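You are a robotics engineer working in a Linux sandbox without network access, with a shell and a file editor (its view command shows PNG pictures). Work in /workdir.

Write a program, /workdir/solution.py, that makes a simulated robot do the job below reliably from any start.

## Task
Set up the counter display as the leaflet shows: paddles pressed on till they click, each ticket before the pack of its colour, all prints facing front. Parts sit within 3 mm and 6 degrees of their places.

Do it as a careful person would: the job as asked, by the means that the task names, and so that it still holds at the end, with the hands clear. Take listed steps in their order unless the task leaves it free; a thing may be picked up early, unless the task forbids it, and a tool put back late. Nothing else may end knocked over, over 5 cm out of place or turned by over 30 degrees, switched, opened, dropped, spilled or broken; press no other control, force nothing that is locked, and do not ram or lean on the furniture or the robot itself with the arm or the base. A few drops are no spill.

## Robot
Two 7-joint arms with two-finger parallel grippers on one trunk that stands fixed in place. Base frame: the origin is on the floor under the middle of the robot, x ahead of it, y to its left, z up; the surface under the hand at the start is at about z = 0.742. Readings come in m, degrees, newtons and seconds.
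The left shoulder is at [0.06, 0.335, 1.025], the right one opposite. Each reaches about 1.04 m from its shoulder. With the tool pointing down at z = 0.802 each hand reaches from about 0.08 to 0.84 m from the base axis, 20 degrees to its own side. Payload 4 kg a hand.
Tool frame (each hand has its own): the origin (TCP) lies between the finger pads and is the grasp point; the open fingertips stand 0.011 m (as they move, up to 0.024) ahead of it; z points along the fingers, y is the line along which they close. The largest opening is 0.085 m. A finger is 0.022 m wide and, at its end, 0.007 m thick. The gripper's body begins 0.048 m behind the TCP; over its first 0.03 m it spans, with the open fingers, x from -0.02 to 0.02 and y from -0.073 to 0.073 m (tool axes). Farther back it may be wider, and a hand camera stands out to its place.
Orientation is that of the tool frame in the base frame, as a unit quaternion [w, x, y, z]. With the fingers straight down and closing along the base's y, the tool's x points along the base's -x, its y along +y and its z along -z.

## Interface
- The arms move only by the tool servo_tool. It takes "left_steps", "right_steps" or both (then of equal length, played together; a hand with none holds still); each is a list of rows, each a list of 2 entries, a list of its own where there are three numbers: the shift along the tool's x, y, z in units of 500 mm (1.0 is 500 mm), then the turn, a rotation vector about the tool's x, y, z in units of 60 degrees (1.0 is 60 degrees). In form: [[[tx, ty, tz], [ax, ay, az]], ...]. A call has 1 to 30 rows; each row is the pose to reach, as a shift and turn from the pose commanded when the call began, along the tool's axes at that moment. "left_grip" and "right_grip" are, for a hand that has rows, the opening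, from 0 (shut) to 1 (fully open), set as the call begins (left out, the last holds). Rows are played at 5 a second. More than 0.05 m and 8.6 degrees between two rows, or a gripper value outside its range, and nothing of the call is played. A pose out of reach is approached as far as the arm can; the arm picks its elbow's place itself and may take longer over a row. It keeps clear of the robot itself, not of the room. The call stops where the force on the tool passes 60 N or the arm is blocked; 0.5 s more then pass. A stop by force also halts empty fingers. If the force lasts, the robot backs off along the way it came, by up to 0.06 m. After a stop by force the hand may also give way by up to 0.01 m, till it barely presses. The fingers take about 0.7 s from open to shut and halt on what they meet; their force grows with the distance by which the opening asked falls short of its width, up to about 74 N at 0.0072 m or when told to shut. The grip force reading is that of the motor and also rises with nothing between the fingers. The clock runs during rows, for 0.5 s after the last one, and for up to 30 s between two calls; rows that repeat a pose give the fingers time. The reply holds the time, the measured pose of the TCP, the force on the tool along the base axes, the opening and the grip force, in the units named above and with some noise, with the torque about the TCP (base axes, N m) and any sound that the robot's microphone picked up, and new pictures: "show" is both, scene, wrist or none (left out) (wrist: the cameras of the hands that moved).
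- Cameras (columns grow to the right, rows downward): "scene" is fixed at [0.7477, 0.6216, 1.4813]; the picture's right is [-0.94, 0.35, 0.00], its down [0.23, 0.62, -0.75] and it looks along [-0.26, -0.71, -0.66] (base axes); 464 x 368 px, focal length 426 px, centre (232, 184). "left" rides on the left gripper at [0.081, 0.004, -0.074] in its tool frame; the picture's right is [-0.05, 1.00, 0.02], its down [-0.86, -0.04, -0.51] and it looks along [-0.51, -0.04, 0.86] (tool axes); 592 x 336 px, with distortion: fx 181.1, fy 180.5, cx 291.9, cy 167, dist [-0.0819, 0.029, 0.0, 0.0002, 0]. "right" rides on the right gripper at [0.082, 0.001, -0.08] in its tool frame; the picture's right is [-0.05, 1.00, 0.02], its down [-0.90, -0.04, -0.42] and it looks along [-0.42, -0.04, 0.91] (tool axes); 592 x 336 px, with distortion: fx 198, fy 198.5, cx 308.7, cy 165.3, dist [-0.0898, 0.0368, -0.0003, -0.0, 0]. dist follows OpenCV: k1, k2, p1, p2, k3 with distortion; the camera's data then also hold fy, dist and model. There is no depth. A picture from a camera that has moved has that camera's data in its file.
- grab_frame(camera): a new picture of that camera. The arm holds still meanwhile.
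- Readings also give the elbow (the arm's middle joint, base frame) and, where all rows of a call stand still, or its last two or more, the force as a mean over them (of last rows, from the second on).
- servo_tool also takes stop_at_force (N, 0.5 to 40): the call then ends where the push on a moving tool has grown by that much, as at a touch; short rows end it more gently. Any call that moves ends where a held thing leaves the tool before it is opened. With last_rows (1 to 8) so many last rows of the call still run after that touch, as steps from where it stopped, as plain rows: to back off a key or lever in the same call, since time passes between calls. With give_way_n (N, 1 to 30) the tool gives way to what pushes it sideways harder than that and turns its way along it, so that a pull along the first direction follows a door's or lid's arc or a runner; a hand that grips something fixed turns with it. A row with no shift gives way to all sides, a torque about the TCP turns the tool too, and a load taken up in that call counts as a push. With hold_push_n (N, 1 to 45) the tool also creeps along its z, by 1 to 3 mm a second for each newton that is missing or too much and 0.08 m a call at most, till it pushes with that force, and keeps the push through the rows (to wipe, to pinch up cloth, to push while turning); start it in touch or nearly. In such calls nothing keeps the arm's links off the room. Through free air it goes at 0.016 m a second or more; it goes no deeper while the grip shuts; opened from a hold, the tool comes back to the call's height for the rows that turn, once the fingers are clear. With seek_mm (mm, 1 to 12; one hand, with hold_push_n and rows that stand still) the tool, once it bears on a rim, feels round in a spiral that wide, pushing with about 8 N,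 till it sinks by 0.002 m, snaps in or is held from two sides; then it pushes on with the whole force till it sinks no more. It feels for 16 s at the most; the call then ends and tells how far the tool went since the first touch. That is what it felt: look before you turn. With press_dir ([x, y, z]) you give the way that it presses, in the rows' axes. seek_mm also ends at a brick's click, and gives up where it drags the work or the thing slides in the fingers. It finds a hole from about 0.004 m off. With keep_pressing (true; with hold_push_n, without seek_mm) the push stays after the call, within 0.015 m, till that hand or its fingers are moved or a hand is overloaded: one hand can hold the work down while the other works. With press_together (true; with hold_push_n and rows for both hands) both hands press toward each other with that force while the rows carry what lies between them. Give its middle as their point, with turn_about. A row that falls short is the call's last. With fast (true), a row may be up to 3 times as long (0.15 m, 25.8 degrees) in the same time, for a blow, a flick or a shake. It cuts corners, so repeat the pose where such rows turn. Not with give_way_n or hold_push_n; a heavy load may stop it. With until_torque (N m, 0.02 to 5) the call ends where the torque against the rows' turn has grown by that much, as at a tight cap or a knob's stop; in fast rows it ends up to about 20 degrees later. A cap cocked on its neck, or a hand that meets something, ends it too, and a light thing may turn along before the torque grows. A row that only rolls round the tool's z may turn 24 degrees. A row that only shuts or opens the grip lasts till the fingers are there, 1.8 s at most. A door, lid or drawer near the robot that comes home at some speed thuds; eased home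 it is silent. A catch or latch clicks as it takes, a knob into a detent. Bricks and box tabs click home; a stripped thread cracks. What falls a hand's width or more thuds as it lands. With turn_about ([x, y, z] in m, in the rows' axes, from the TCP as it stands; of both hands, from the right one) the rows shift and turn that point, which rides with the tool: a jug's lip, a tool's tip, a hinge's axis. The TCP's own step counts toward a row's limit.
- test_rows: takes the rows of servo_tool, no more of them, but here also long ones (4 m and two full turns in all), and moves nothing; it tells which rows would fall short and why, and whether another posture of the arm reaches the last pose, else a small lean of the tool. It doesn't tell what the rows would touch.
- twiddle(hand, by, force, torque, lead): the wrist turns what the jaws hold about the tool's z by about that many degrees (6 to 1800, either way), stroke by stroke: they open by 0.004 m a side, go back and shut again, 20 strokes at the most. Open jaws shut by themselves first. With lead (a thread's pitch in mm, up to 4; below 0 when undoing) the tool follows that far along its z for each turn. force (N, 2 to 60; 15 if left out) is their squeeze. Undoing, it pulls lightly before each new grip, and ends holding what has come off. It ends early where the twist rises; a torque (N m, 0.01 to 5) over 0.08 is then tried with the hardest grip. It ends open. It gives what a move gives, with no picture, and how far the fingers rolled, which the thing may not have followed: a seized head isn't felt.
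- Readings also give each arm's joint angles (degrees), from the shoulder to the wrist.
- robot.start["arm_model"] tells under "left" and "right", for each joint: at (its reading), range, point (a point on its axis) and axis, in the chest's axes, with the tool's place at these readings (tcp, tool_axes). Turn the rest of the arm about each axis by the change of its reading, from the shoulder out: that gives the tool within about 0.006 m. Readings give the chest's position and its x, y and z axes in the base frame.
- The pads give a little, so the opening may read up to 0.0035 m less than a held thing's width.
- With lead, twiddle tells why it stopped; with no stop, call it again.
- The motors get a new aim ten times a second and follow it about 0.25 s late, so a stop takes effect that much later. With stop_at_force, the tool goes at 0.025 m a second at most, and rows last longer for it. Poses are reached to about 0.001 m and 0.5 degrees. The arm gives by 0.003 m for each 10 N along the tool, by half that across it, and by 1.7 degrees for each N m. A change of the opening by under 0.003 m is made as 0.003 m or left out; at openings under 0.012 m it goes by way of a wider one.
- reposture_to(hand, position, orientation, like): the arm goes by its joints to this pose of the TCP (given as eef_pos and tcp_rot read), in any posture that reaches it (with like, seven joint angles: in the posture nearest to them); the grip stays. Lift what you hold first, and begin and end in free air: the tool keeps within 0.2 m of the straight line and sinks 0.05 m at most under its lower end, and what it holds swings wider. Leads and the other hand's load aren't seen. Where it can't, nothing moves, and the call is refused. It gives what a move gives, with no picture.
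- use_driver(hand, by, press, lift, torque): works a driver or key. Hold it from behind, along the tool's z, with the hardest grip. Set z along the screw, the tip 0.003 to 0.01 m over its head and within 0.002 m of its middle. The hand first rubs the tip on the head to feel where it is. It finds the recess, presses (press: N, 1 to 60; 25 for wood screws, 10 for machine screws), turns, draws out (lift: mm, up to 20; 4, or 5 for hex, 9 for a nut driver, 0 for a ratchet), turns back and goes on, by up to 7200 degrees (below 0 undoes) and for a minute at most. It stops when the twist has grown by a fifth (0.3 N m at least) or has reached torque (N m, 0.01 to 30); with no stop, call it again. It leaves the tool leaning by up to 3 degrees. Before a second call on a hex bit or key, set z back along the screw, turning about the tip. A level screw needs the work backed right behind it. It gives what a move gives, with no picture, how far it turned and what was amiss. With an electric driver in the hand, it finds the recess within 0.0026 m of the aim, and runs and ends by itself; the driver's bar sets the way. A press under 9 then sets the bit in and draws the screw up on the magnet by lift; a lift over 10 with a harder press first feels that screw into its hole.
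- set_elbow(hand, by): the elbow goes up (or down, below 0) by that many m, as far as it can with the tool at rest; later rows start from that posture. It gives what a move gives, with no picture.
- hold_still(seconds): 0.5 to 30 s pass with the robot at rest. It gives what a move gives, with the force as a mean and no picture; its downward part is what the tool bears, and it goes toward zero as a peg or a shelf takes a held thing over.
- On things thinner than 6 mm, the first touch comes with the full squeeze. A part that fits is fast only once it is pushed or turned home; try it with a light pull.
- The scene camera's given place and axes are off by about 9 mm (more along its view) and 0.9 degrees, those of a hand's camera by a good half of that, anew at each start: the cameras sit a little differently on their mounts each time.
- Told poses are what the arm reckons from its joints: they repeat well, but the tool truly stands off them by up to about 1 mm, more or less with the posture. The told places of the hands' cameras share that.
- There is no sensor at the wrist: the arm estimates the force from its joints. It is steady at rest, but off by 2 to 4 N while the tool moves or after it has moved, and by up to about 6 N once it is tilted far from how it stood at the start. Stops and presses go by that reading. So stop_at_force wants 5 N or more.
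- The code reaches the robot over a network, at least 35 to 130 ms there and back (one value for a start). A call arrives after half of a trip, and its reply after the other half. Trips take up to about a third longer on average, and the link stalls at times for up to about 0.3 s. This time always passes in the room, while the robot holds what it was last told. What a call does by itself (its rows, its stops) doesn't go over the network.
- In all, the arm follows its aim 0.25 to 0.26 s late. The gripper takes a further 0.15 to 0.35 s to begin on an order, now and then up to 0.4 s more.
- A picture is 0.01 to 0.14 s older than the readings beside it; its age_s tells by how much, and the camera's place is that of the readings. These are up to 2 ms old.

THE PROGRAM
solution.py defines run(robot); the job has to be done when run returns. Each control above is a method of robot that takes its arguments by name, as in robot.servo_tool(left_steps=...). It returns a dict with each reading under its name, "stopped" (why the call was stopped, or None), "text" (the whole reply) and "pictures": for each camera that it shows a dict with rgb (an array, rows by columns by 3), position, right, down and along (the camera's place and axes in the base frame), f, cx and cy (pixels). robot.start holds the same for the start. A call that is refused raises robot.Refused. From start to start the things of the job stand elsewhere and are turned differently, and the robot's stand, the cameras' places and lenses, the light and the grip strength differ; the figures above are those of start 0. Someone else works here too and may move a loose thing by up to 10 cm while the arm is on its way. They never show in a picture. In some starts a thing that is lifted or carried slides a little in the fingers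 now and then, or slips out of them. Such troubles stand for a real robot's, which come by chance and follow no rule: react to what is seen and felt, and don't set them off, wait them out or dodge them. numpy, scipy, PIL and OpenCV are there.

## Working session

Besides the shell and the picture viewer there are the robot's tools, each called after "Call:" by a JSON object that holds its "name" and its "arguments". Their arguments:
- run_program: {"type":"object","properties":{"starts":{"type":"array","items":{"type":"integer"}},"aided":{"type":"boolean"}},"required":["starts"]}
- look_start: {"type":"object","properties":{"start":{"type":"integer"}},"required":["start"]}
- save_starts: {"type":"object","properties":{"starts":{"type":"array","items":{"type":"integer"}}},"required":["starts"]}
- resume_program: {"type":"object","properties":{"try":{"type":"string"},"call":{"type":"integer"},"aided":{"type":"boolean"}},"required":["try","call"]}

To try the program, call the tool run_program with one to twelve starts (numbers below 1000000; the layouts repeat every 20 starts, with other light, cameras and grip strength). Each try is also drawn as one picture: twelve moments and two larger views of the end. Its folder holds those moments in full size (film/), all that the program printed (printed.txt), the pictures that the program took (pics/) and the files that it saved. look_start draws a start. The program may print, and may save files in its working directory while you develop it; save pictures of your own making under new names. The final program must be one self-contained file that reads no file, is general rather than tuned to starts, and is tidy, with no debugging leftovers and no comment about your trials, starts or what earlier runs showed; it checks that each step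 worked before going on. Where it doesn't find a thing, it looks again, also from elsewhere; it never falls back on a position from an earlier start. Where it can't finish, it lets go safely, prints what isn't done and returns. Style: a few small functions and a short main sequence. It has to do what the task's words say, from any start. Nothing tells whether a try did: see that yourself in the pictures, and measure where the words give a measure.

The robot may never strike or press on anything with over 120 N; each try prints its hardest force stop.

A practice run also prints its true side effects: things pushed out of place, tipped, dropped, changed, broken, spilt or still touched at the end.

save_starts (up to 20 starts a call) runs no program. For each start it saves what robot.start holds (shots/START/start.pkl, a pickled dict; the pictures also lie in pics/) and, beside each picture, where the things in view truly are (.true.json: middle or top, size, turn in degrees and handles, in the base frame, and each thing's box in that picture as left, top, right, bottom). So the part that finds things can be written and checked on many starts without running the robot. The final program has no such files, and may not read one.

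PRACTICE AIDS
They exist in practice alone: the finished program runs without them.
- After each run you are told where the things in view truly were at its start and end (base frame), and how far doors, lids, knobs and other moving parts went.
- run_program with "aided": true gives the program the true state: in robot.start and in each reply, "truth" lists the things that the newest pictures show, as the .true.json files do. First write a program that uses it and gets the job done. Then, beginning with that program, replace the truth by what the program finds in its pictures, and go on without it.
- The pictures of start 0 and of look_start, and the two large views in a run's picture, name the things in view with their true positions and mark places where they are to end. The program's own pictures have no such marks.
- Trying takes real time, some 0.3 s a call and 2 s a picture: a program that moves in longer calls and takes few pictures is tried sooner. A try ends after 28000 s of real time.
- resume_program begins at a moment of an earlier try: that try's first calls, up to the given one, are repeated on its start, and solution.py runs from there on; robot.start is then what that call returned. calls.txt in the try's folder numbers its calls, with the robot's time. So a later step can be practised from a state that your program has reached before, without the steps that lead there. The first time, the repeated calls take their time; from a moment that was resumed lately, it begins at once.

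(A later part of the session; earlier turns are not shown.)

```bash
cd /workdir && cat src/c_vision.py src/d_search.py
```

```text
# ---------------------------------------------------------------- pictures and model fitting

HUES = {"red": (0, 17), "orange": (21, 11), "yellow": (48, 14), "green": (138, 28), "blue": (216, 18)}


def colour_map(rgb, grey, colour):
    if colour not in HUES:
        return np.clip(0.6 * np.log((rgb / grey).min(2) + 0.05) + 0.45, 0, 1)
    hue, saturation, value = cv2.split(cv2.cvtColor(rgb / grey, cv2.COLOR_RGB2HSV))
    saturation += 0.15 * np.clip((rgb[..., :2].min(2) - 240) / 10, 0, 1)
    middle, width = HUES[colour]
    pale = 0.2 if colour in ("green", "blue") else 0.45
    return (np.clip(3 - 2 * abs((hue - middle + 180) % 360 - 180) / width, 0, 1)
            * np.clip((saturation - pale) / 0.15, 0, 1) * np.clip(value / 0.15 - 1, 0, 1))


class View:
    """One picture of a hand camera, with what is needed to project into it."""

    def __init__(self, arm, picture):
        self.arm, self.lens, self.maps = arm, picture, {}
        self.rgb = cv2.GaussianBlur(np.asarray(picture["rgb"], np.float32), (0, 0), 0.5)
        axes = np.column_stack([picture[key] for key in ("right", "down", "along")])
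        self.told = pose(picture["position"], Rotation.from_matrix(axes).as_matrix())
        self.tool, self.hand = arm.tool, hand_shape(round(arm.gap, 3))

    @property
    def camera(self):
        return self.told @ self.arm.mount_error

    def pixels(self, points):
        """Pixels of points given in the camera's frame."""
        depth = np.maximum(points[..., 2], 0.01)
        x, y = points[..., 0] / depth, points[..., 1] / depth
        k1, k2, p1, p2, k3 = self.lens.get("dist", np.zeros(5))
        r2 = np.minimum(x * x + y * y, 2.2)
        gain = 1 + r2 * (k1 + r2 * (k2 + r2 * k3))
        u = x * gain + 2 * p1 * x * y + p2 * (r2 + 2 * x * x)
        v = y * gain + 2 * p2 * x * y + p1 * (r2 + 2 * y * y)
        lens = self.lens
        return np.stack([lens["f"] * u + lens["cx"], lens.get("fy", lens["f"]) * v + lens["cy"]], -1)

    def frames(self, points, margin=4):
        """Which of the points (camera frame) fall within the picture."""
        pixels = self.pixels(points)
        inside = (pixels > margin) & (pixels < np.array(self.rgb.shape[1::-1]) - 1 - margin)
        return inside.all(-1) & (norm(points[..., :2], axis=-1) < 1.45 * points[..., 2])

    def sees(self, points, blockers=()):
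        """Which of the points (camera frame) neither the hand nor the blockers (shape, pose) hide."""
        seen = self.frames(points)
        for shape, place in [(self.hand, self.tool), *blockers]:
            into = inv(place) @ self.camera
            seen[seen] = ~shape.hides(into[:3, 3], apply(into, points[seen]))
        return seen

    def values(self, image, points, blockers=()):
        """The image's values at points in the room; NaN where they do not show."""
        local = apply(inv(self.camera), points)
        values = sample(image, self.pixels(local)[None])[0]
        values[~self.sees(local, blockers)] = np.nan
        return values

    def shades(self, points, colour, blockers=()):
        return self.values(self.colour_map(colour), points, blockers)

    def colour_map(self, colour):
        """How much each pixel looks like the colour, from 0 to 1."""
        key = colour, *self.arm.grey
        if key not in self.maps:
            self.maps[key] = colour_map(self.rgb, self.arm.grey, colour)
        return self.maps[key]

    def edges(self, shape, relative, blockers):
        """Indices of the shape's edge samples that show, at this pose in the camera's frame."""
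        eye = inv(relative)[:3, 3]
        rays = eye - shape.points
        one, two = (rays * shape.one).sum(1) > 0, (rays * shape.two).sum(1) > 0
        sharp = (shape.one * shape.two).sum(1) < 0.8
        index = np.flatnonzero((one != two) | (one & sharp))
        index = index[self.sees(apply(relative, shape.points[index]), blockers)]
        return index[~shape.hides(eye, shape.points[index])]

    def match(self, shape, relative, index, reach):
        """Seek a picture edge within reach pixels across each sample: pixel, normal, offset, strength, length."""
        points = apply(relative, shape.points[index])
        pixels = self.pixels(points)
        along = self.pixels(points + shape.tangents[index] @ relative[:3, :3].T) - pixels
        length, along = norm(along, axis=1), unit(along)
        normal = along[:, ::-1] * (1, -1)
        steps = np.arange(-reach - 1, reach + 1.1, 0.5)
        line = pixels[:, None] + steps[:, None] * normal[:, None]
        profile = sum(sample(self.rgb, line + side * along[:, None]) for side in (-1.2, 0, 1.2)) / 3
        slope = norm(profile[:, 2:] - profile[:, :-2], axis=2)
        before, peak, after = slope[:, :-2], slope[:, 1:-1], slope[:, 2:]
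        offsets = steps[2:-2] + 0.25 * (after - before) / np.maximum(2 * peak - before - after, 1e-6)
        peak = peak * ((peak >= before) & (peak > after) & (peak > 3.5))
        best = np.arange(len(index)), np.argmax(np.sqrt(peak) * np.exp(-(steps[2:-2] / reach) ** 2), 1)
        return pixels, normal, np.where(peak[best] > 0, offsets[best], reach), peak[best], length


def sample(image, pixels):
    """The image's values at a 2-D array of pixels."""
    if not pixels.size:
        return np.zeros(pixels.shape[:-1] + image.shape[2:])
    return cv2.remap(image, pixels.astype(np.float32), None, cv2.INTER_CUBIC, borderMode=cv2.BORDER_REPLICATE)


def fit(sights, relatives, spread, reaches):
    """Adjust parameters until the model's edges lie on those of the pictures.

    sights lists (view, shape, blockers); relatives(x) gives each shape's pose in its camera's frame;
    spread is how far each parameter is expected to be from zero.
    Returns the parameters and the share of the visible edges that the pictures bear out.
    """
    spread = np.asarray(spread, float)
    x = np.zeros(len(spread))
    for reach in reaches:
        now = np.array(relatives(x))
        rates = np.array([np.array(relatives(x + step)) - now for step in np.diag(spread) * 1e-3]) * 1e3
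        rows = []
        for k, (view, shape, blockers) in enumerate(sights):
            index = view.edges(shape, now[k], blockers)
            pixels, normal, *found = view.match(shape, now[k], index, reach)
            points = apply(now[k], shape.points[index])
            pull = ((view.pixels(points + 1e-5 * np.eye(3)[:, None]) - pixels) * normal).sum(2).T * 1e5
            lever = pull[:, :, None] * np.c_[shape.points[index], np.ones(len(index))][:, None]
            rows.append((lever.reshape(-1, 12) @ rates[:, k, :3].reshape(-1, 12).T, *found))
        jacobian, offset, strength, length = map(np.concatenate, zip(*rows))
        trust = np.minimum(length / 3, 1) * np.minimum(strength / 25, 1)
        step = np.zeros(len(x))
        for width in np.geomspace(reach / 2, max(0.3, reach / 8), 5):
            weight = trust / (width ** 2 + (offset - jacobian @ step) ** 2)
            step = np.linalg.solve((jacobian.T * weight) @ jacobian + 4 * np.eye(len(x)),
                                   jacobian.T @ (weight * offset) - 4 * x / spread)
        x = x + step * spread
    agrees = (strength > 0) & (abs(offset - jacobian @ step) < 0.7)
    return x, length @ agrees / (length.sum() + 20)


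# ---------------------------------------------------------------- searching the counter


class Layers:
    """Level slices through a region, each holding what the views agree on there: colour and edge direction."""

    def __init__(self, views, colour, low, high, cell):
        self.cell, self.slices = cell, {}
        self.grid = np.stack(np.meshgrid(*(np.arange(a, b, cell) for a, b in zip(low[:2], high[:2]))), -1)
        self.images = [(view, np.dstack([view.rgb, view.colour_map(colour)])) for view in views]

    def at(self, height):
        level = round(height / (2 * MM))
        if level not in self.slices:
            self.slices[level] = self.slice(level * 2 * MM)
        return self.slices[level]

    def slice(self, height):
        size = self.grid.shape[1::-1]
        coarse = cv2.resize(self.grid, (size[0] // 4, size[1] // 4))
        points = np.dstack([coarse, np.full(coarse.shape[:2], height)])
        total, count = np.zeros((*self.grid.shape[:2], 3), np.float32), np.float32(0.7)
        for view, image in self.images:
            local = apply(inv(view.camera), points)
            seen = view.sees(local.reshape(-1, 3)).reshape(coarse.shape[:2]) & (norm(local, axis=2) < 0.6)
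            if seen.any():
                flat = sample(image, cv2.resize(view.pixels(local), size))
                dx, dy = (cv2.Sobel(flat[..., :3], -1, *way) / 8 for way in ((1, 0), (0, 1)))
                xx, yy, xy = (np.einsum("ijk,ijk->ij", a, b) for a, b in ((dx, dx), (dy, dy), (dx, dy)))
                weight = cv2.resize(seen.astype(np.float32), size)[..., None] ** 2
                total += weight * np.dstack([flat[..., 3], (xx - yy) / (xx + yy + 100), 2 * xy / (xx + yy + 100)])
                count = count + weight
        return cv2.GaussianBlur(total / count, (0, 0), 0.5).transpose(2, 0, 1).copy()


def top_outline(shape, rest):
    """Points round the upward faces of a shape resting so, and their level outward directions."""
    one, two = shape.one @ rest[:3, :3].T, shape.two @ rest[:3, :3].T
    points = apply(rest, shape.points)
    open_above = ~shape.hides(9 * rest[2, :3], shape.points + 0.3 * MM * (shape.one + shape.two))
    index = np.flatnonzero(((one[:, 2] > 0.35) != (two[:, 2] > 0.35)) & open_above)
    outward = unit(np.where(one[:, 2:] > 0.35, two, one)[:, :2])
    sides = np.unique(np.where(one[:, 2:] > 0.35, shape.two, shape.one)[index].round(), axis=0, return_inverse=True)[1]
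    groups = [index[sides.ravel() == side] for side in np.unique(sides)]
    index = np.concatenate([group[np.linspace(0, len(group) - 0.01, np.clip(len(group), 7, 24)).astype(int)]
                            for group in groups])
    return points[index], outward[index]


def scan(layers, shape, rest, floor, yaws, colour_weight):
    """Slide and turn the resting shape over the region; the likeliest (score, pose) of each turn."""
    outline, outward = top_outline(shape, rest)
    border = int(norm(outline[:, :2], axis=1).max() / layers.cell) + 4
    rows, columns = np.array(layers.grid.shape[:2]) - 2 * border
    found = []
    for yaw in yaws:
        spin = turn("z", yaw)
        score = np.zeros((rows, columns), np.float32)
        for point, (nx, ny) in zip(apply(spin, outline), outward @ spin[:2, :2].T):
            layer = layers.at(floor + point[2])
            terms = ((0, -1.3, colour_weight), (0, 2, -colour_weight), (1, 0, nx * nx - ny * ny), (2, 0, 2 * nx * ny))
            for channel, out, weight in terms:
                column = border + round(point[0] / layers.cell + nx * out)
                row = border + round(point[1] / layers.cell + ny * out)
                cv2.scaleAdd(layer[channel, row:row + rows, column:column + columns], float(weight), score, score)
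        for _ in range(4):
            _, best, _, (column, row) = cv2.minMaxLoc(score)
            cv2.circle(score, (column, row), round(0.012 / layers.cell), -99, -1)
            found.append((best / len(outline), shift(*layers.grid[row + border, column + border], floor) @ spin @ rest))
    return found


def distinct(scored, count, distance=0.012, angle=25):
    """The best-scored poses that differ from each other."""
    kept = []
    for _, place in sorted(scored, key=lambda entry: -entry[0]):
        if not any(norm(place[:3, 3] - other[:3, 3]) < distance and apart(place, other)[1] < angle for other in kept):
            kept.append(place)
            if len(kept) == count:
                break
    return kept


def refine(views, shape, place, spread, reaches, blockers=()):
    """The pose near the given one that fits the views best, and its support. spread: mm and degrees, own axes."""
    def moved(x):
        return place @ shift(*shape.middle) @ twist(x) @ shift(*-shape.middle)

    into = np.array([inv(view.camera) for view in views])
    x, support = fit([(view, shape, blockers) for view in views], lambda x: into @ moved(x),
                     np.multiply(spread, [MM] * 3 + [DEG] * 3), reaches)
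    return moved(x), support


def spot_base(view, shape, middle, radius, yaws):
    """The base's pose as this one view shows it, and its support."""
    layers = Layers([view], "white", middle - radius - 0.19, middle + radius + 0.19, 2.5 * MM)
    scored = [entry for rise in (-0.024, -0.012, 0, 0.012, 0.024)
              for entry in scan(layers, shape, np.eye(4), middle[2] + rise, yaws, 0)]
    fits = [refine([view], shape, place, (5, 5, 10, 1, 1, 3), (5, 4, 3, 2, 2)) for place in distinct(scored, 6, 0.008, 5)]
    return max(fits, key=lambda entry: entry[1])
```

```bash
cd /workdir && cat src/e_arm.py src/f_bench.py
```

```text
# ---------------------------------------------------------------- the arms

UPPER_ARM, FOREARM, WRIST_TO_TCP, FULL_OPENING = 0.4208, 0.3144, 0.3095, 0.085


class Trouble(Exception):
    """A step did not work out."""


class Arm:
    def __init__(self, robot, side):
        self.robot, self.side = robot, side
        self.outward = 1 if side == "left" else -1
        self.read(robot.start)
        model = robot.start["arm_model"][side]
        self.shoulder = np.add(robot.start["chest position"], model["point"][1])
        self.limits = np.array(model["range"])
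        frame, self.signs = np.eye(4), []
        for name, axis, angle in zip("zyzyzyz", model["axis"], model["at"]):
            self.signs.append(np.sign(frame[:3, "xyz".index(name)] @ axis))
            frame = frame @ turn(name, self.signs[-1] * angle)
        self.flange = frame[:3, :3].T @ np.array(model["tool_axes"]).T
        self.mount_error, self.grey = np.eye(4), np.full(3, 110, np.float32)
        self.mount = inv(self.tool) @ View(self, robot.start["pictures"][side]).told
        self.aim, self.part, self.held = self.tool, None, None

    def read(self, reply):
        rotation = Rotation.from_quat(np.roll(reply[f"{self.side}_tcp_rot"], -1)).as_matrix()
        self.tool = pose(reply[f"{self.side}_eef_pos"], rotation)
        self.gap = float(np.clip(reply[f"{self.side}_finger_gap"], 0, FULL_OPENING))
        self.force = np.array(reply[f"{self.side}_contact_force"])
        self.joints = np.array(reply[f"{self.side}_joint angles"])
        self.elbow = np.array(reply[f"{self.side}_elbow"])
        return reply

    def bodies(self, tool):
        """The hand and what it holds as (shape, pose), with the tool at this pose."""
        return hand_bodies(tool, self.gap) + ([(self.part.shape, tool @ self.held)] if self.part else [])

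    def links(self, elbow, tool):
        """Points along the arm."""
        joints = self.shoulder, elbow, apply(tool, (0, 0, -WRIST_TO_TCP)), apply(tool, (0, 0, -0.12))
        return np.vstack([np.linspace(a, b, 8) for a, b in zip(joints, joints[1:])])

    def posture(self, tool):
        """The least awkward way to reach a tool pose: (awkwardness, joint angles, elbow)."""
        wrist = apply(tool, (0, 0, -WRIST_TO_TCP))
        reach, way = norm(wrist - self.shoulder), unit(wrist - self.shoulder)
        if not 0.26 < reach < UPPER_ARM + FOREARM - 0.006:
            return np.inf, None, None
        along = (UPPER_ARM ** 2 - FOREARM ** 2 + reach ** 2) / (2 * reach)
        up = unit((0, 0, 1) - way * way[2])
        swivel = np.arange(-30, 71, 10)
        bend = np.outer(np.cos(swivel * DEG), up) + np.outer(np.sin(swivel * DEG), self.outward * np.cross(up, way))
        elbow = self.shoulder + along * way + np.sqrt(UPPER_ARM ** 2 - along ** 2) * bend
        upper, fore = unit(elbow - self.shoulder), unit(wrist - elbow)
        hinge = unit(np.cross(upper, fore))
        upper_frame, fore_frame = (np.stack([np.cross(hinge, link), hinge, link], -1) for link in (upper, fore))
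        angles = np.c_[zyz(upper_frame), np.arccos((upper * fore).sum(1)) / DEG,
                       zyz(fore_frame.transpose(0, 2, 1) @ tool[:3, :3] @ self.flange.T)] * self.signs
        room = self.room(angles)
        cost = (np.maximum(0, 1 - room / 35) ** 2).sum(1) * 4 + ((swivel - 5) / 50) ** 2
        cost[room.min(1) < 8] = np.inf
        best = np.argmin(cost)
        return cost[best] + max(0, reach - 0.7) * 30, angles[best], elbow[best]

    def room(self, angles):
        """How far each joint is from its limits, and the shoulder and wrist from being straight."""
        return np.concatenate([np.minimum(angles - self.limits[:, 0], self.limits[:, 1] - angles),
                               abs(angles[..., [1, 5]])], -1)

    def follow(self, poses, opening=None, **options):
        """Play the poses as the rows of one call."""
        steps = [inv(self.aim) @ tool for tool in poses]
        options[f"{self.side}_steps"] = [[(step[:3, 3] / 0.5).tolist(), (rotvec(step) / (60 * DEG)).tolist()]
                                         for step in steps]
        if opening is not None:
            options[f"{self.side}_grip"] = float(np.clip(opening / FULL_OPENING, 0, 1))
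        reply = self.read(self.robot.servo_tool(**options))
        self.aim = poses[-1] if self.is_at(poses[-1]) and not reply["stopped"] else self.tool
        log(' ', self.side[0], len(poses), 't', reply['clock'], self.tool[:3, 3] * 1000, 'e', (self.tool - poses[-1])[:3, 3] * 1000, '%.1f' % apart(self.tool, poses[-1])[1], 'F', self.force, 'gap %.1f' % (self.gap * 1000), reply[self.side + '_grip_force'], self.joints.round().astype(int), reply['stopped'] or '', extra(reply))  # DEV
        return reply

    def is_at(self, tool):
        distance, angle = apart(self.tool, tool)
        return distance < 0.004 and angle < 2

    def move(self, target, speed=0.1, **options):
        """Go straight to a target near by, in one call."""
        distance, angle = apart(self.aim, target)
        count = int(min(28, max(distance * 5 / speed, angle / 5))) + 1
        return self.follow(between(self.aim, target, count) + [target], **options)

    def grip(self, opening):
        return self.follow([self.aim], opening)

    def reposture(self, tool):
        quaternion = np.roll(Rotation.from_matrix(tool[:3, :3]).as_quat(), 1)
        log('REPOSTURE', self.side, self.joints, self.posture(tool)[1])  # DEV
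        self.read(self.robot.reposture_to(hand=self.side, position=tool[:3, 3].tolist(),
                                          orientation=quaternion.tolist(), like=self.posture(tool)[1].tolist()))
        self.aim = tool if self.is_at(tool) else self.tool

    def look(self):
        return View(self, self.robot.grab_frame(camera=self.side)["pictures"][self.side])

    def gaze(self, point, yaw, distance, pitch=0, drop=-0.15):
        """A tool pose whose camera looks at the point along this heading, leaning if the reach asks for it."""
        point, rotation = np.asarray(point), turn("z", yaw) @ turn("y", -pitch) @ DOWN
        tool = shift(*point - apply(rotation @ self.mount, (0, drop * distance, distance))) @ rotation
        axis = unit(np.cross(point - self.shoulder, (0, 0, 1)))
        leaning = {lean: twist(np.r_[point, axis * lean * DEG]) @ shift(*-point) @ tool for lean in range(0, 41, 5)}
        return leaning[min(leaning, key=lambda lean: self.posture(leaning[lean])[0] + lean / 15)]

    def raised(self, tool, height):
        """The pose lifted until the hand and its load are above the height, and drawn in to stay within reach."""
        tool = shift(z=max(0, height - lowest(self.bodies(tool)))) @ tool
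        wrist = apply(tool, (0, 0, -WRIST_TO_TCP)) - self.shoulder
        excess = norm(wrist[:2]) - np.sqrt(max(0.1, (UPPER_ARM + FOREARM - 0.012) ** 2 - wrist[2] ** 2))
        return shift(*-max(0, excess) * unit(wrist[:2])) @ tool


def zyz(frames):
    """Euler angles (degrees) of a stack of rotations."""
    return np.c_[np.arctan2(frames[:, 1, 2], frames[:, 0, 2]), np.arccos(np.clip(frames[:, 2, 2], -1, 1)),
                 np.arctan2(frames[:, 2, 1], -frames[:, 2, 0])] / DEG


def between(start, end, count=None, long_way=False):
    """Evenly spaced poses after start up to end, rolling about the tool's axis the short or the long way round."""
    relative = inv(start) @ end
    swing = np.r_[0, 0, 0, unit(np.cross((0, 0, 1), relative[:3, 2])) * np.arccos(np.clip(relative[2, 2], -1, 1))]
    roll = heading(twist(-swing) @ relative)
    roll -= long_way * np.copysign(360, roll)
    way = (end - start)[:3, 3]
    count = count or int(max(norm(way) / 0.042, np.hypot(norm(swing) / DEG, roll) / 8)) + 1
    return [shift(*way * share) @ start @ twist(swing * share) @ turn("z", roll * share)
            for share in np.arange(1, count + 1) / count]


# ---------------------------------------------------------------- the counter, and moving over it

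USUAL_SCALE = 0.96 * MM
CROSSING_HEIGHT = 0.105


@dataclass(eq=False)
class Part:
    kind: Kind
    shape: Shape
    side: int                   # on which side of the base it is supplied
    place: np.ndarray = None    # None while it is held or lost
    last_seen: np.ndarray = None
    seat: np.ndarray = None     # in the base's frame, once it is seen to sit there

    @cached_property
    def holder(self):
        """A slot of the kind that may hide a plate's foot."""
        return Shape([box(span(0, self.shape.size[0] / MM + 6), (-5, 5), (-1, 10))], MM, 50 * MM)


class Bench:
    """The robot, and what is known about the counter."""

    def __init__(self, robot):
        self.robot, self.arms = robot, [Arm(robot, "left"), Arm(robot, "right")]
        self.scale, self.base_shape = USUAL_SCALE, Shape(base_solids(), USUAL_SCALE)
        self.base, self.leaflet, self.parts = None, None, []

    @property
    def table(self):
        return self.base[2, 3] - DECK_HEIGHT * self.scale

    @property
    def floors(self):
        """The heights at which loose parts may stand."""
        return self.table + BOARD_HEIGHT * self.scale, self.table

    def other(self, arm):
        return self.arms[arm is self.arms[0]]

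    def board(self, side):
        """Roughly the middle of the board on this side."""
        return self.base[:3, 3] + (0, 0.31 * side, 0.02)

    def bodies(self, without=None):
        """Everything known to stand on the counter, as (shape, pose)."""
        things = [(self.base_shape, self.base), (LEAFLET, self.leaflet)]
        things += [(part.shape, part.place) for part in self.parts if part is not without]
        return [thing for thing in things if thing[1] is not None]

    def is_free(self, arm, tool, margin):
        """Whether the arm keeps clear of the things and of the other arm at this pose."""
        other, elbow = self.other(arm), arm.posture(tool)[2]
        if elbow is not None:
            gaps = norm(arm.links(elbow, tool)[:, None] - other.links(other.elbow, other.tool), axis=2)
            if gaps.min() < 0.11 + margin:
                return False
        return clearance(arm.bodies(tool), self.bodies() + other.bodies(other.tool), margin) >= margin

    def route(self, arm, target):
        """Three legs of poses to the target (up, across, down), or None."""
        surveyed = self.leaflet is not None and all(part.last_seen is not None for part in self.parts)
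        least = self.base[2, 3] + CROSSING_HEIGHT + (0 if surveyed else 0.1) if self.base is not None else 0.97
        for height in least + np.arange(0, 0.2, 0.035):
            start, end = arm.raised(arm.aim, height), arm.raised(target, height)
            across = min((between(start, end, None, way) for way in (False, True)), key=lambda way: wrist_jump(arm, way))
            if all(self.is_free(arm, tool, 0.018) for tool in across):
                return between(arm.aim, start), across, between(end, target)
        return None

    def travel(self, arm, target):
        """Take the hand to the target, over everything that stands in between."""
        if arm.is_at(target):
            return
        legs = self.route(arm, target) if arm.posture(target)[1] is not None else None
        if legs is None:
            raise Trouble(f"the {arm.side} hand has no free way")
        up, across, down = legs
        if not arm.is_at(up[-1]):
            arm.move(up[-1])
        for first in range(0, len(across), 20):
            arm.follow(across[first:first + 20])
            if not arm.is_at(across[first:first + 20][-1]):
                break
        if not arm.is_at(across[-1]) or arm.room(arm.joints).min() < 7:
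            high = self.base[2, 3] + 0.24 if self.base is not None else 1.0
            arm.move(arm.raised(arm.aim, high), 0.15)
            arm.reposture(arm.raised(target, high))
            arm.move(across[-1], 0.15)
        arm.move(target)
        if not arm.is_at(target):
            raise Trouble(f"the {arm.side} hand was held up")

    def park(self, arm):
        """Take the arm out of the way, to its own side."""
        self.travel(arm, shift(0.3, 0.5 * arm.outward, 1.02) @ turn("z", -90 * arm.outward) @ DOWN)


def wrist_jump(arm, poses):
    """The largest change of the last joint between poses on a way; it is large where the way passes its stop."""
    angles = [arm.joints] + [arm.posture(tool)[1] for tool in poses[::-3][::-1]]
    return abs(np.diff([joints[6] for joints in angles if joints is not None])).max(initial=0) + len(poses)
```

```bash
cd /workdir && cat src/g_survey.py src/h_setup.py
```

```text
# ---------------------------------------------------------------- finding the parts

def resting(shape, rotation):
    """The pose of the shape turned so, centred on the origin and resting on z = 0."""
    return shift(*-apply(rotation, shape.middle)[:2], -apply(rotation, shape.corners)[:, 2].min()) @ rotation


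def likeness(views, part, place, blockers):
    """Whether the part's colour shows at this pose, or the bright top edge of a clear part; from 0 to 1."""
    def shades(points):
        return np.concatenate([view.shades(points, part.kind.colour, blockers) for view in views])

    if part.kind.colour in HUES:
        like = shades(apply(place, part.shape.filling)) / 0.35
    else:
        points, outward = top_outline(part.shape, place)
        outward = np.pad(outward, ((0, 0), (0, 1))) * MM
        like = np.clip((shades(points - 1.9 * outward) - shades(points + 3 * outward)) / 0.1, 0, 1) / 0.8
    return min(1, np.nansum(like) / (np.isfinite(like).sum() + 3))


def print_evidence(views, part, place, blockers):
    """How strongly the views show the prints where they should be at this pose; below zero if they are not."""
    total = 0
    for (xs, y, zs, printed), view in itertools.product(part.kind.prints, views):
        points = apply(place, box(np.linspace(*xs, 9), [y], np.linspace(*zs, 4)) * part.shape.scale)
        facing = unit(view.camera[:3, 3] - points.mean(0)) @ place[:3, 1] * np.sign(y)
        if facing > 0.2:
            total += printed * (facing - 0.2) * np.nansum(0.7 - view.shades(points, part.kind.colour, blockers)) / 36
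    return total


def face_up(bench, part, views):
    """Turn the part's pose round if its prints say so; returns how sure that is."""
    poses = part.place, part.place @ turn("z", 180)
    ahead, behind = (print_evidence(views, part, place, bench.bodies(part)) for place in poses)
    part.place = poses[int(behind > ahead)]
    return abs(ahead - behind)


def candidates(bench, part, views, middle, radius):
    """Poses at which the views may show such a part, the likeliest first."""
    shape, reach = part.shape, radius + norm(part.shape.size) / 2
    layers = Layers(views, part.kind.colour, middle - reach, middle + reach, 1.5 * MM)
    yaws = np.arange(0, 360 if part.kind in (DIVIDER, PADDLE) else 180, min(10, 0.3 / norm(shape.size[:2])))
    rolls = (0, 90, -90) if part.kind is PADDLE else (0,)
    scored = [entry for roll in rolls for floor in bench.floors
              for entry in scan(layers, shape, resting(shape, turn("y", roll)), floor, yaws, 1)]
    return distinct([entry for entry in scored if entry[0] > 0.35], 50)


def overlaps(shape, place, bodies):
    inside = apply(place, shape.filling)
    return any((body.distance(apply(inv(at), inside)) < MM).mean() > 0.25 for body, at in bodies)


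def confirm(bench, part, views, place, spread=(2, 2, 0.3, 1, 0.3, 3)):
    """The fitted pose of a resting part near this one, and how well the views bear it out."""
    bodies = bench.bodies(part)
    blockers = bodies + [(part.holder, place)] * bool(part.shape.size[1] < 0.01 and place[2, 2] > 0.9)
    place, support = refine(views, part.shape, place, spread, (4, 3, 2, 1.5), blockers)
    return place, 0 if overlaps(part.shape, place, bodies) else support * likeness(views, part, place, blockers)


def identify(bench, views, middle, parts, radius=0.22):
    """Look for these parts in views round a point, the largest first."""
    places = {}
    for part in sorted(parts, key=lambda part: -norm(part.shape.size)):
        if part.kind not in places:
            places[part.kind] = candidates(bench, part, views, middle, radius)
        free = (place for place in places[part.kind] if not overlaps(part.shape, place, bench.bodies()))
        fits = [confirm(bench, part, views, shift(z=floor - lowest([(part.shape, place)])) @ place)
                for place in itertools.islice(free, 2) for floor in bench.floors]
        place, score = max(fits, key=lambda entry: entry[1], default=(None, 0))
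        if score > 0.5:
            part.place, part.last_seen = place, place[:3, 3]
            sure = face_up(bench, part, views)
            log('   found', part.kind.name, '%.2f sure %.2f' % (score, sure), where(part))  # DEV
        else:  # DEV
            log('   NOT found', part.kind.name, '%.2f' % score)  # DEV


def look_round(bench, arm, middle):
    """Views of a region from five sides."""
    bench.park(bench.other(arm))
    arm.grip(FULL_OPENING)
    views = []
    for yaw in range(0, 281, 70):
        tool = arm.gaze(middle, yaw * arm.outward, 0.31, 15)
        if arm.posture(tool)[1] is not None and bench.is_free(arm, tool, 0.03):
            bench.travel(arm, tool)
            views.append(arm.look())
    return views


def search(bench, part):
    """Look for a lost part, first where it was last seen; whatever else has moved there is found anew too."""
    places = [part.last_seen, bench.board(part.side), bench.board(0), bench.board(-part.side)]
    for place in (place for place in places if place is not None):
        middle = np.r_[place[:2], bench.table + 0.03]
        views = look_round(bench, min(bench.arms, key=lambda arm: norm(arm.shoulder - middle)), middle)
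        for other in bench.parts:
            if other.place is not None and other.seat is None and norm(other.place[:3, 3] - middle) < 0.2:
                place, score = confirm(bench, other, views, other.place)
                other.place = place if score > 0.35 else None
        identify(bench, views, middle, [other for other in bench.parts if other.place is None])
        if part.place is not None:
            return
    raise Trouble(f"the {part.kind.name} was not found")


# ---------------------------------------------------------------- getting to know the place

def find_base(bench):
    """The base's rough pose, from the first pictures or else from further ones."""
    counter = np.array([0.55, 0, 0.75])

    def views():
        for arm in bench.arms:
            yield View(arm, bench.robot.start["pictures"][arm.side])
        for x, arm in itertools.product((0.55, 0.4, 0.7), bench.arms):
            bench.park(bench.other(arm))
            bench.travel(arm, arm.gaze((x, 0.12 * arm.outward, counter[2]), 0, 0.38))
            yield arm.look()

    for view in views():
        place, support = spot_base(view, bench.base_shape, counter, 0.35, range(-190, 11, 4))
        if support > 0.66:
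            return shift(*place[:3, 3]) @ turn("z", heading(place))
    raise Trouble("the display base was not found")


def base_views(bench, arm):
    """Pictures of the base from several sides, each with the pose at which it shows the base."""
    bench.park(bench.other(arm))
    middle, seen = bench.base[:3, 3], []
    ahead = np.arctan2(*(middle - arm.shoulder)[1::-1]) / DEG
    for yaw, distance, pitch, aside in ((15, 0.27, 28, 0), (60, 0.21, -12, 0.07), (130, 0.17, 0, 0),
                                        (195, 0.21, 0, -0.07), (275, 0.24, 8, 0)):
        bench.travel(arm, arm.gaze(middle + (0, aside, 0), ahead + arm.outward * yaw, distance, pitch))
        view = arm.look()
        place, support = spot_base(view, bench.base_shape, middle, 0.06, heading(bench.base) + np.arange(-3, 4, 3))
        log('base view %.2f' % support)  # DEV
        if support > 0.55:
            seen.append((view, place))
    if len(seen) < 3:
        raise Trouble(f"the {arm.side} camera does not show the base clearly")
    return seen


def calibrate(bench, seen, far_views):
    """Solve for how the cameras truly sit, the base's pose and the kit's scale."""
    views = [view for view, _ in seen] + far_views
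    shown = np.array([inv(view.camera) @ place for view, place in seen])
    spread = np.r_[[0.03] * 3, 1e-4, 1e-4, 0.05, [0.004, 0.004, 0.01, 0.012, 0.012, 0.012] * 2, 0.04]

    def relatives(x, slack):
        mounts = [twist(x[6:]), twist(x[12:])]
        sized = bench.base @ twist(x) @ np.diag([1 + x[18]] * 3 + [1])
        return np.array([inv(shift(*off) @ view.told @ mounts[bench.arms.index(view.arm)]) @ sized
                         for view, off in zip(views, slack.reshape(-1, 3))])

    def misfit(x):
        error = relatives(x * spread, np.zeros(3 * len(seen))) / (1 + x[18] * spread[18]) - shown
        return np.r_[(error[:, :3] * (100, 100, 100, 1000)).ravel(), x]

    rough = least_squares(misfit, np.zeros(19), loss="soft_l1").x * spread
    fine, support = fit([(view, bench.base_shape, ()) for view in views], lambda x: relatives(rough + x[:19], x[19:]),
                        np.r_[spread, [0.0008] * 3 * len(views)], (4, 4, 3, 3, 2, 2, 1.5))
    if support < 0.55:
        raise Trouble("the pictures of the base do not agree")
    x = rough + fine[:19]
    log('calibrated', support, x * 1000, 'slack', fine[19:].std() * 1000)  # DEV
    bench.base, bench.scale = bench.base @ twist(x), bench.scale * (1 + x[18])
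    teeth = apply(bench.base, bench.scale * box(range(-96, 97, SLOT_PITCH), (-53.7, 63.1), [15.4]))
    for arm, error in zip(bench.arms, (x[6:], x[12:])):
        arm.mount_error = twist(error)
        colours = np.vstack([view.values(view.rgb, teeth) for view, _ in seen if view.arm is arm])
        arm.grey = np.float32(np.nanmedian(colours, 0) / TOOTH_COLOUR)


def find_leaflet(bench, views):
    middle = bench.base[:3, 3] + (0.25, 0, 0)
    layers = Layers(views, "white", middle - 0.55, middle + 0.55, 4 * MM)
    place, = distinct(scan(layers, LEAFLET, np.eye(4), bench.table, range(-136, -43, 2), 1), 1)
    return refine(views, LEAFLET, place, (10, 10, 2, 1, 0.2, 3), (6, 5, 4, 3, 2))


def read_order(bench, arm, views):
    """The packs' colours from left to right, as the leaflet's view from above shows them."""
    panel = box(np.arange(*PLAN_PANEL[0]), [0], np.arange(*PLAN_PANEL[1])) * MM
    target = bench.base[:3, 3] + (0.3, -0.06, 0.1)
    for yaw in (0, -15, 15, -30):
        bench.travel(arm, arm.gaze(target, yaw, 0.33, 35))
        views = views + [arm.look()]
        place, support = find_leaflet(bench, views)
        if support > 0.55:
            bench.leaflet, points = place, apply(place @ LEAFLET_FACE, panel)
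            spots = {colour: panel[views[-1].shades(points, colour) > 0.5, 0] for colour in PACKS}
            log('leaflet %.2f' % support, {c: len(x) for c, x in spots.items()})  # DEV
            if min(map(len, spots.values())) > 30:
                return sorted(PACKS, key=lambda colour: np.median(spots[colour]))
            target = points.mean(0) + (0, 0, 0.06)
    raise Trouble("the leaflet could not be read")


def steps(order):
    """The leaflet's steps: for each, the kinds of part and their seats (x, y in mm, turn) on the base."""
    borders, rows = lanes(order)
    return [[(DIVIDER, (x, DIVIDER_Y, 90)) for x in borders],
            [(PADDLE, (x, stud_y - 16, 0)) for _, x, stud_y in rows],
            [(FENCE, (0, FENCE_Y, 0))],
            [(pack(colour), (x, PACK_FRONT_Y + PACKS[colour][1] / 2, 0)) for colour, x, _ in rows],
            [(ticket(colour), (x, TICKET_Y, 0)) for colour, x, _ in rows],
            [(SIGN, (0, SIGN_Y, 0))]]


def get_ready(bench):
    """Look over the counter, read the leaflet and find the parts; returns the steps as lists of (kind, seat)."""
    bench.base = find_base(bench)
    seen, surveys = [], {}
    for arm in bench.arms:
        seen += base_views(bench, arm)
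        surveys[arm.outward] = look_round(bench, arm, bench.board(arm.outward))
    calibrate(bench, seen, surveys[1] + surveys[-1])
    order = read_order(bench, bench.arms[1], [seen[0][0], surveys[1][0], surveys[-1][0]])
    log('order', order)  # DEV
    bench.base_shape = Shape(base_solids(order), bench.scale)
    plan = [[(kind, shift(x * bench.scale, y * bench.scale) @ turn("z", yaw)) for kind, (x, y, yaw) in step]
            for step in steps(order)]
    bench.parts = [Part(kind, Shape(kind.solids, bench.scale), -1 if kind.prints else 1)
                   for step in plan for kind, _ in step]
    for side, views in surveys.items():
        identify(bench, views, bench.board(side), [part for part in bench.parts if part.side == side])
    return plan
```

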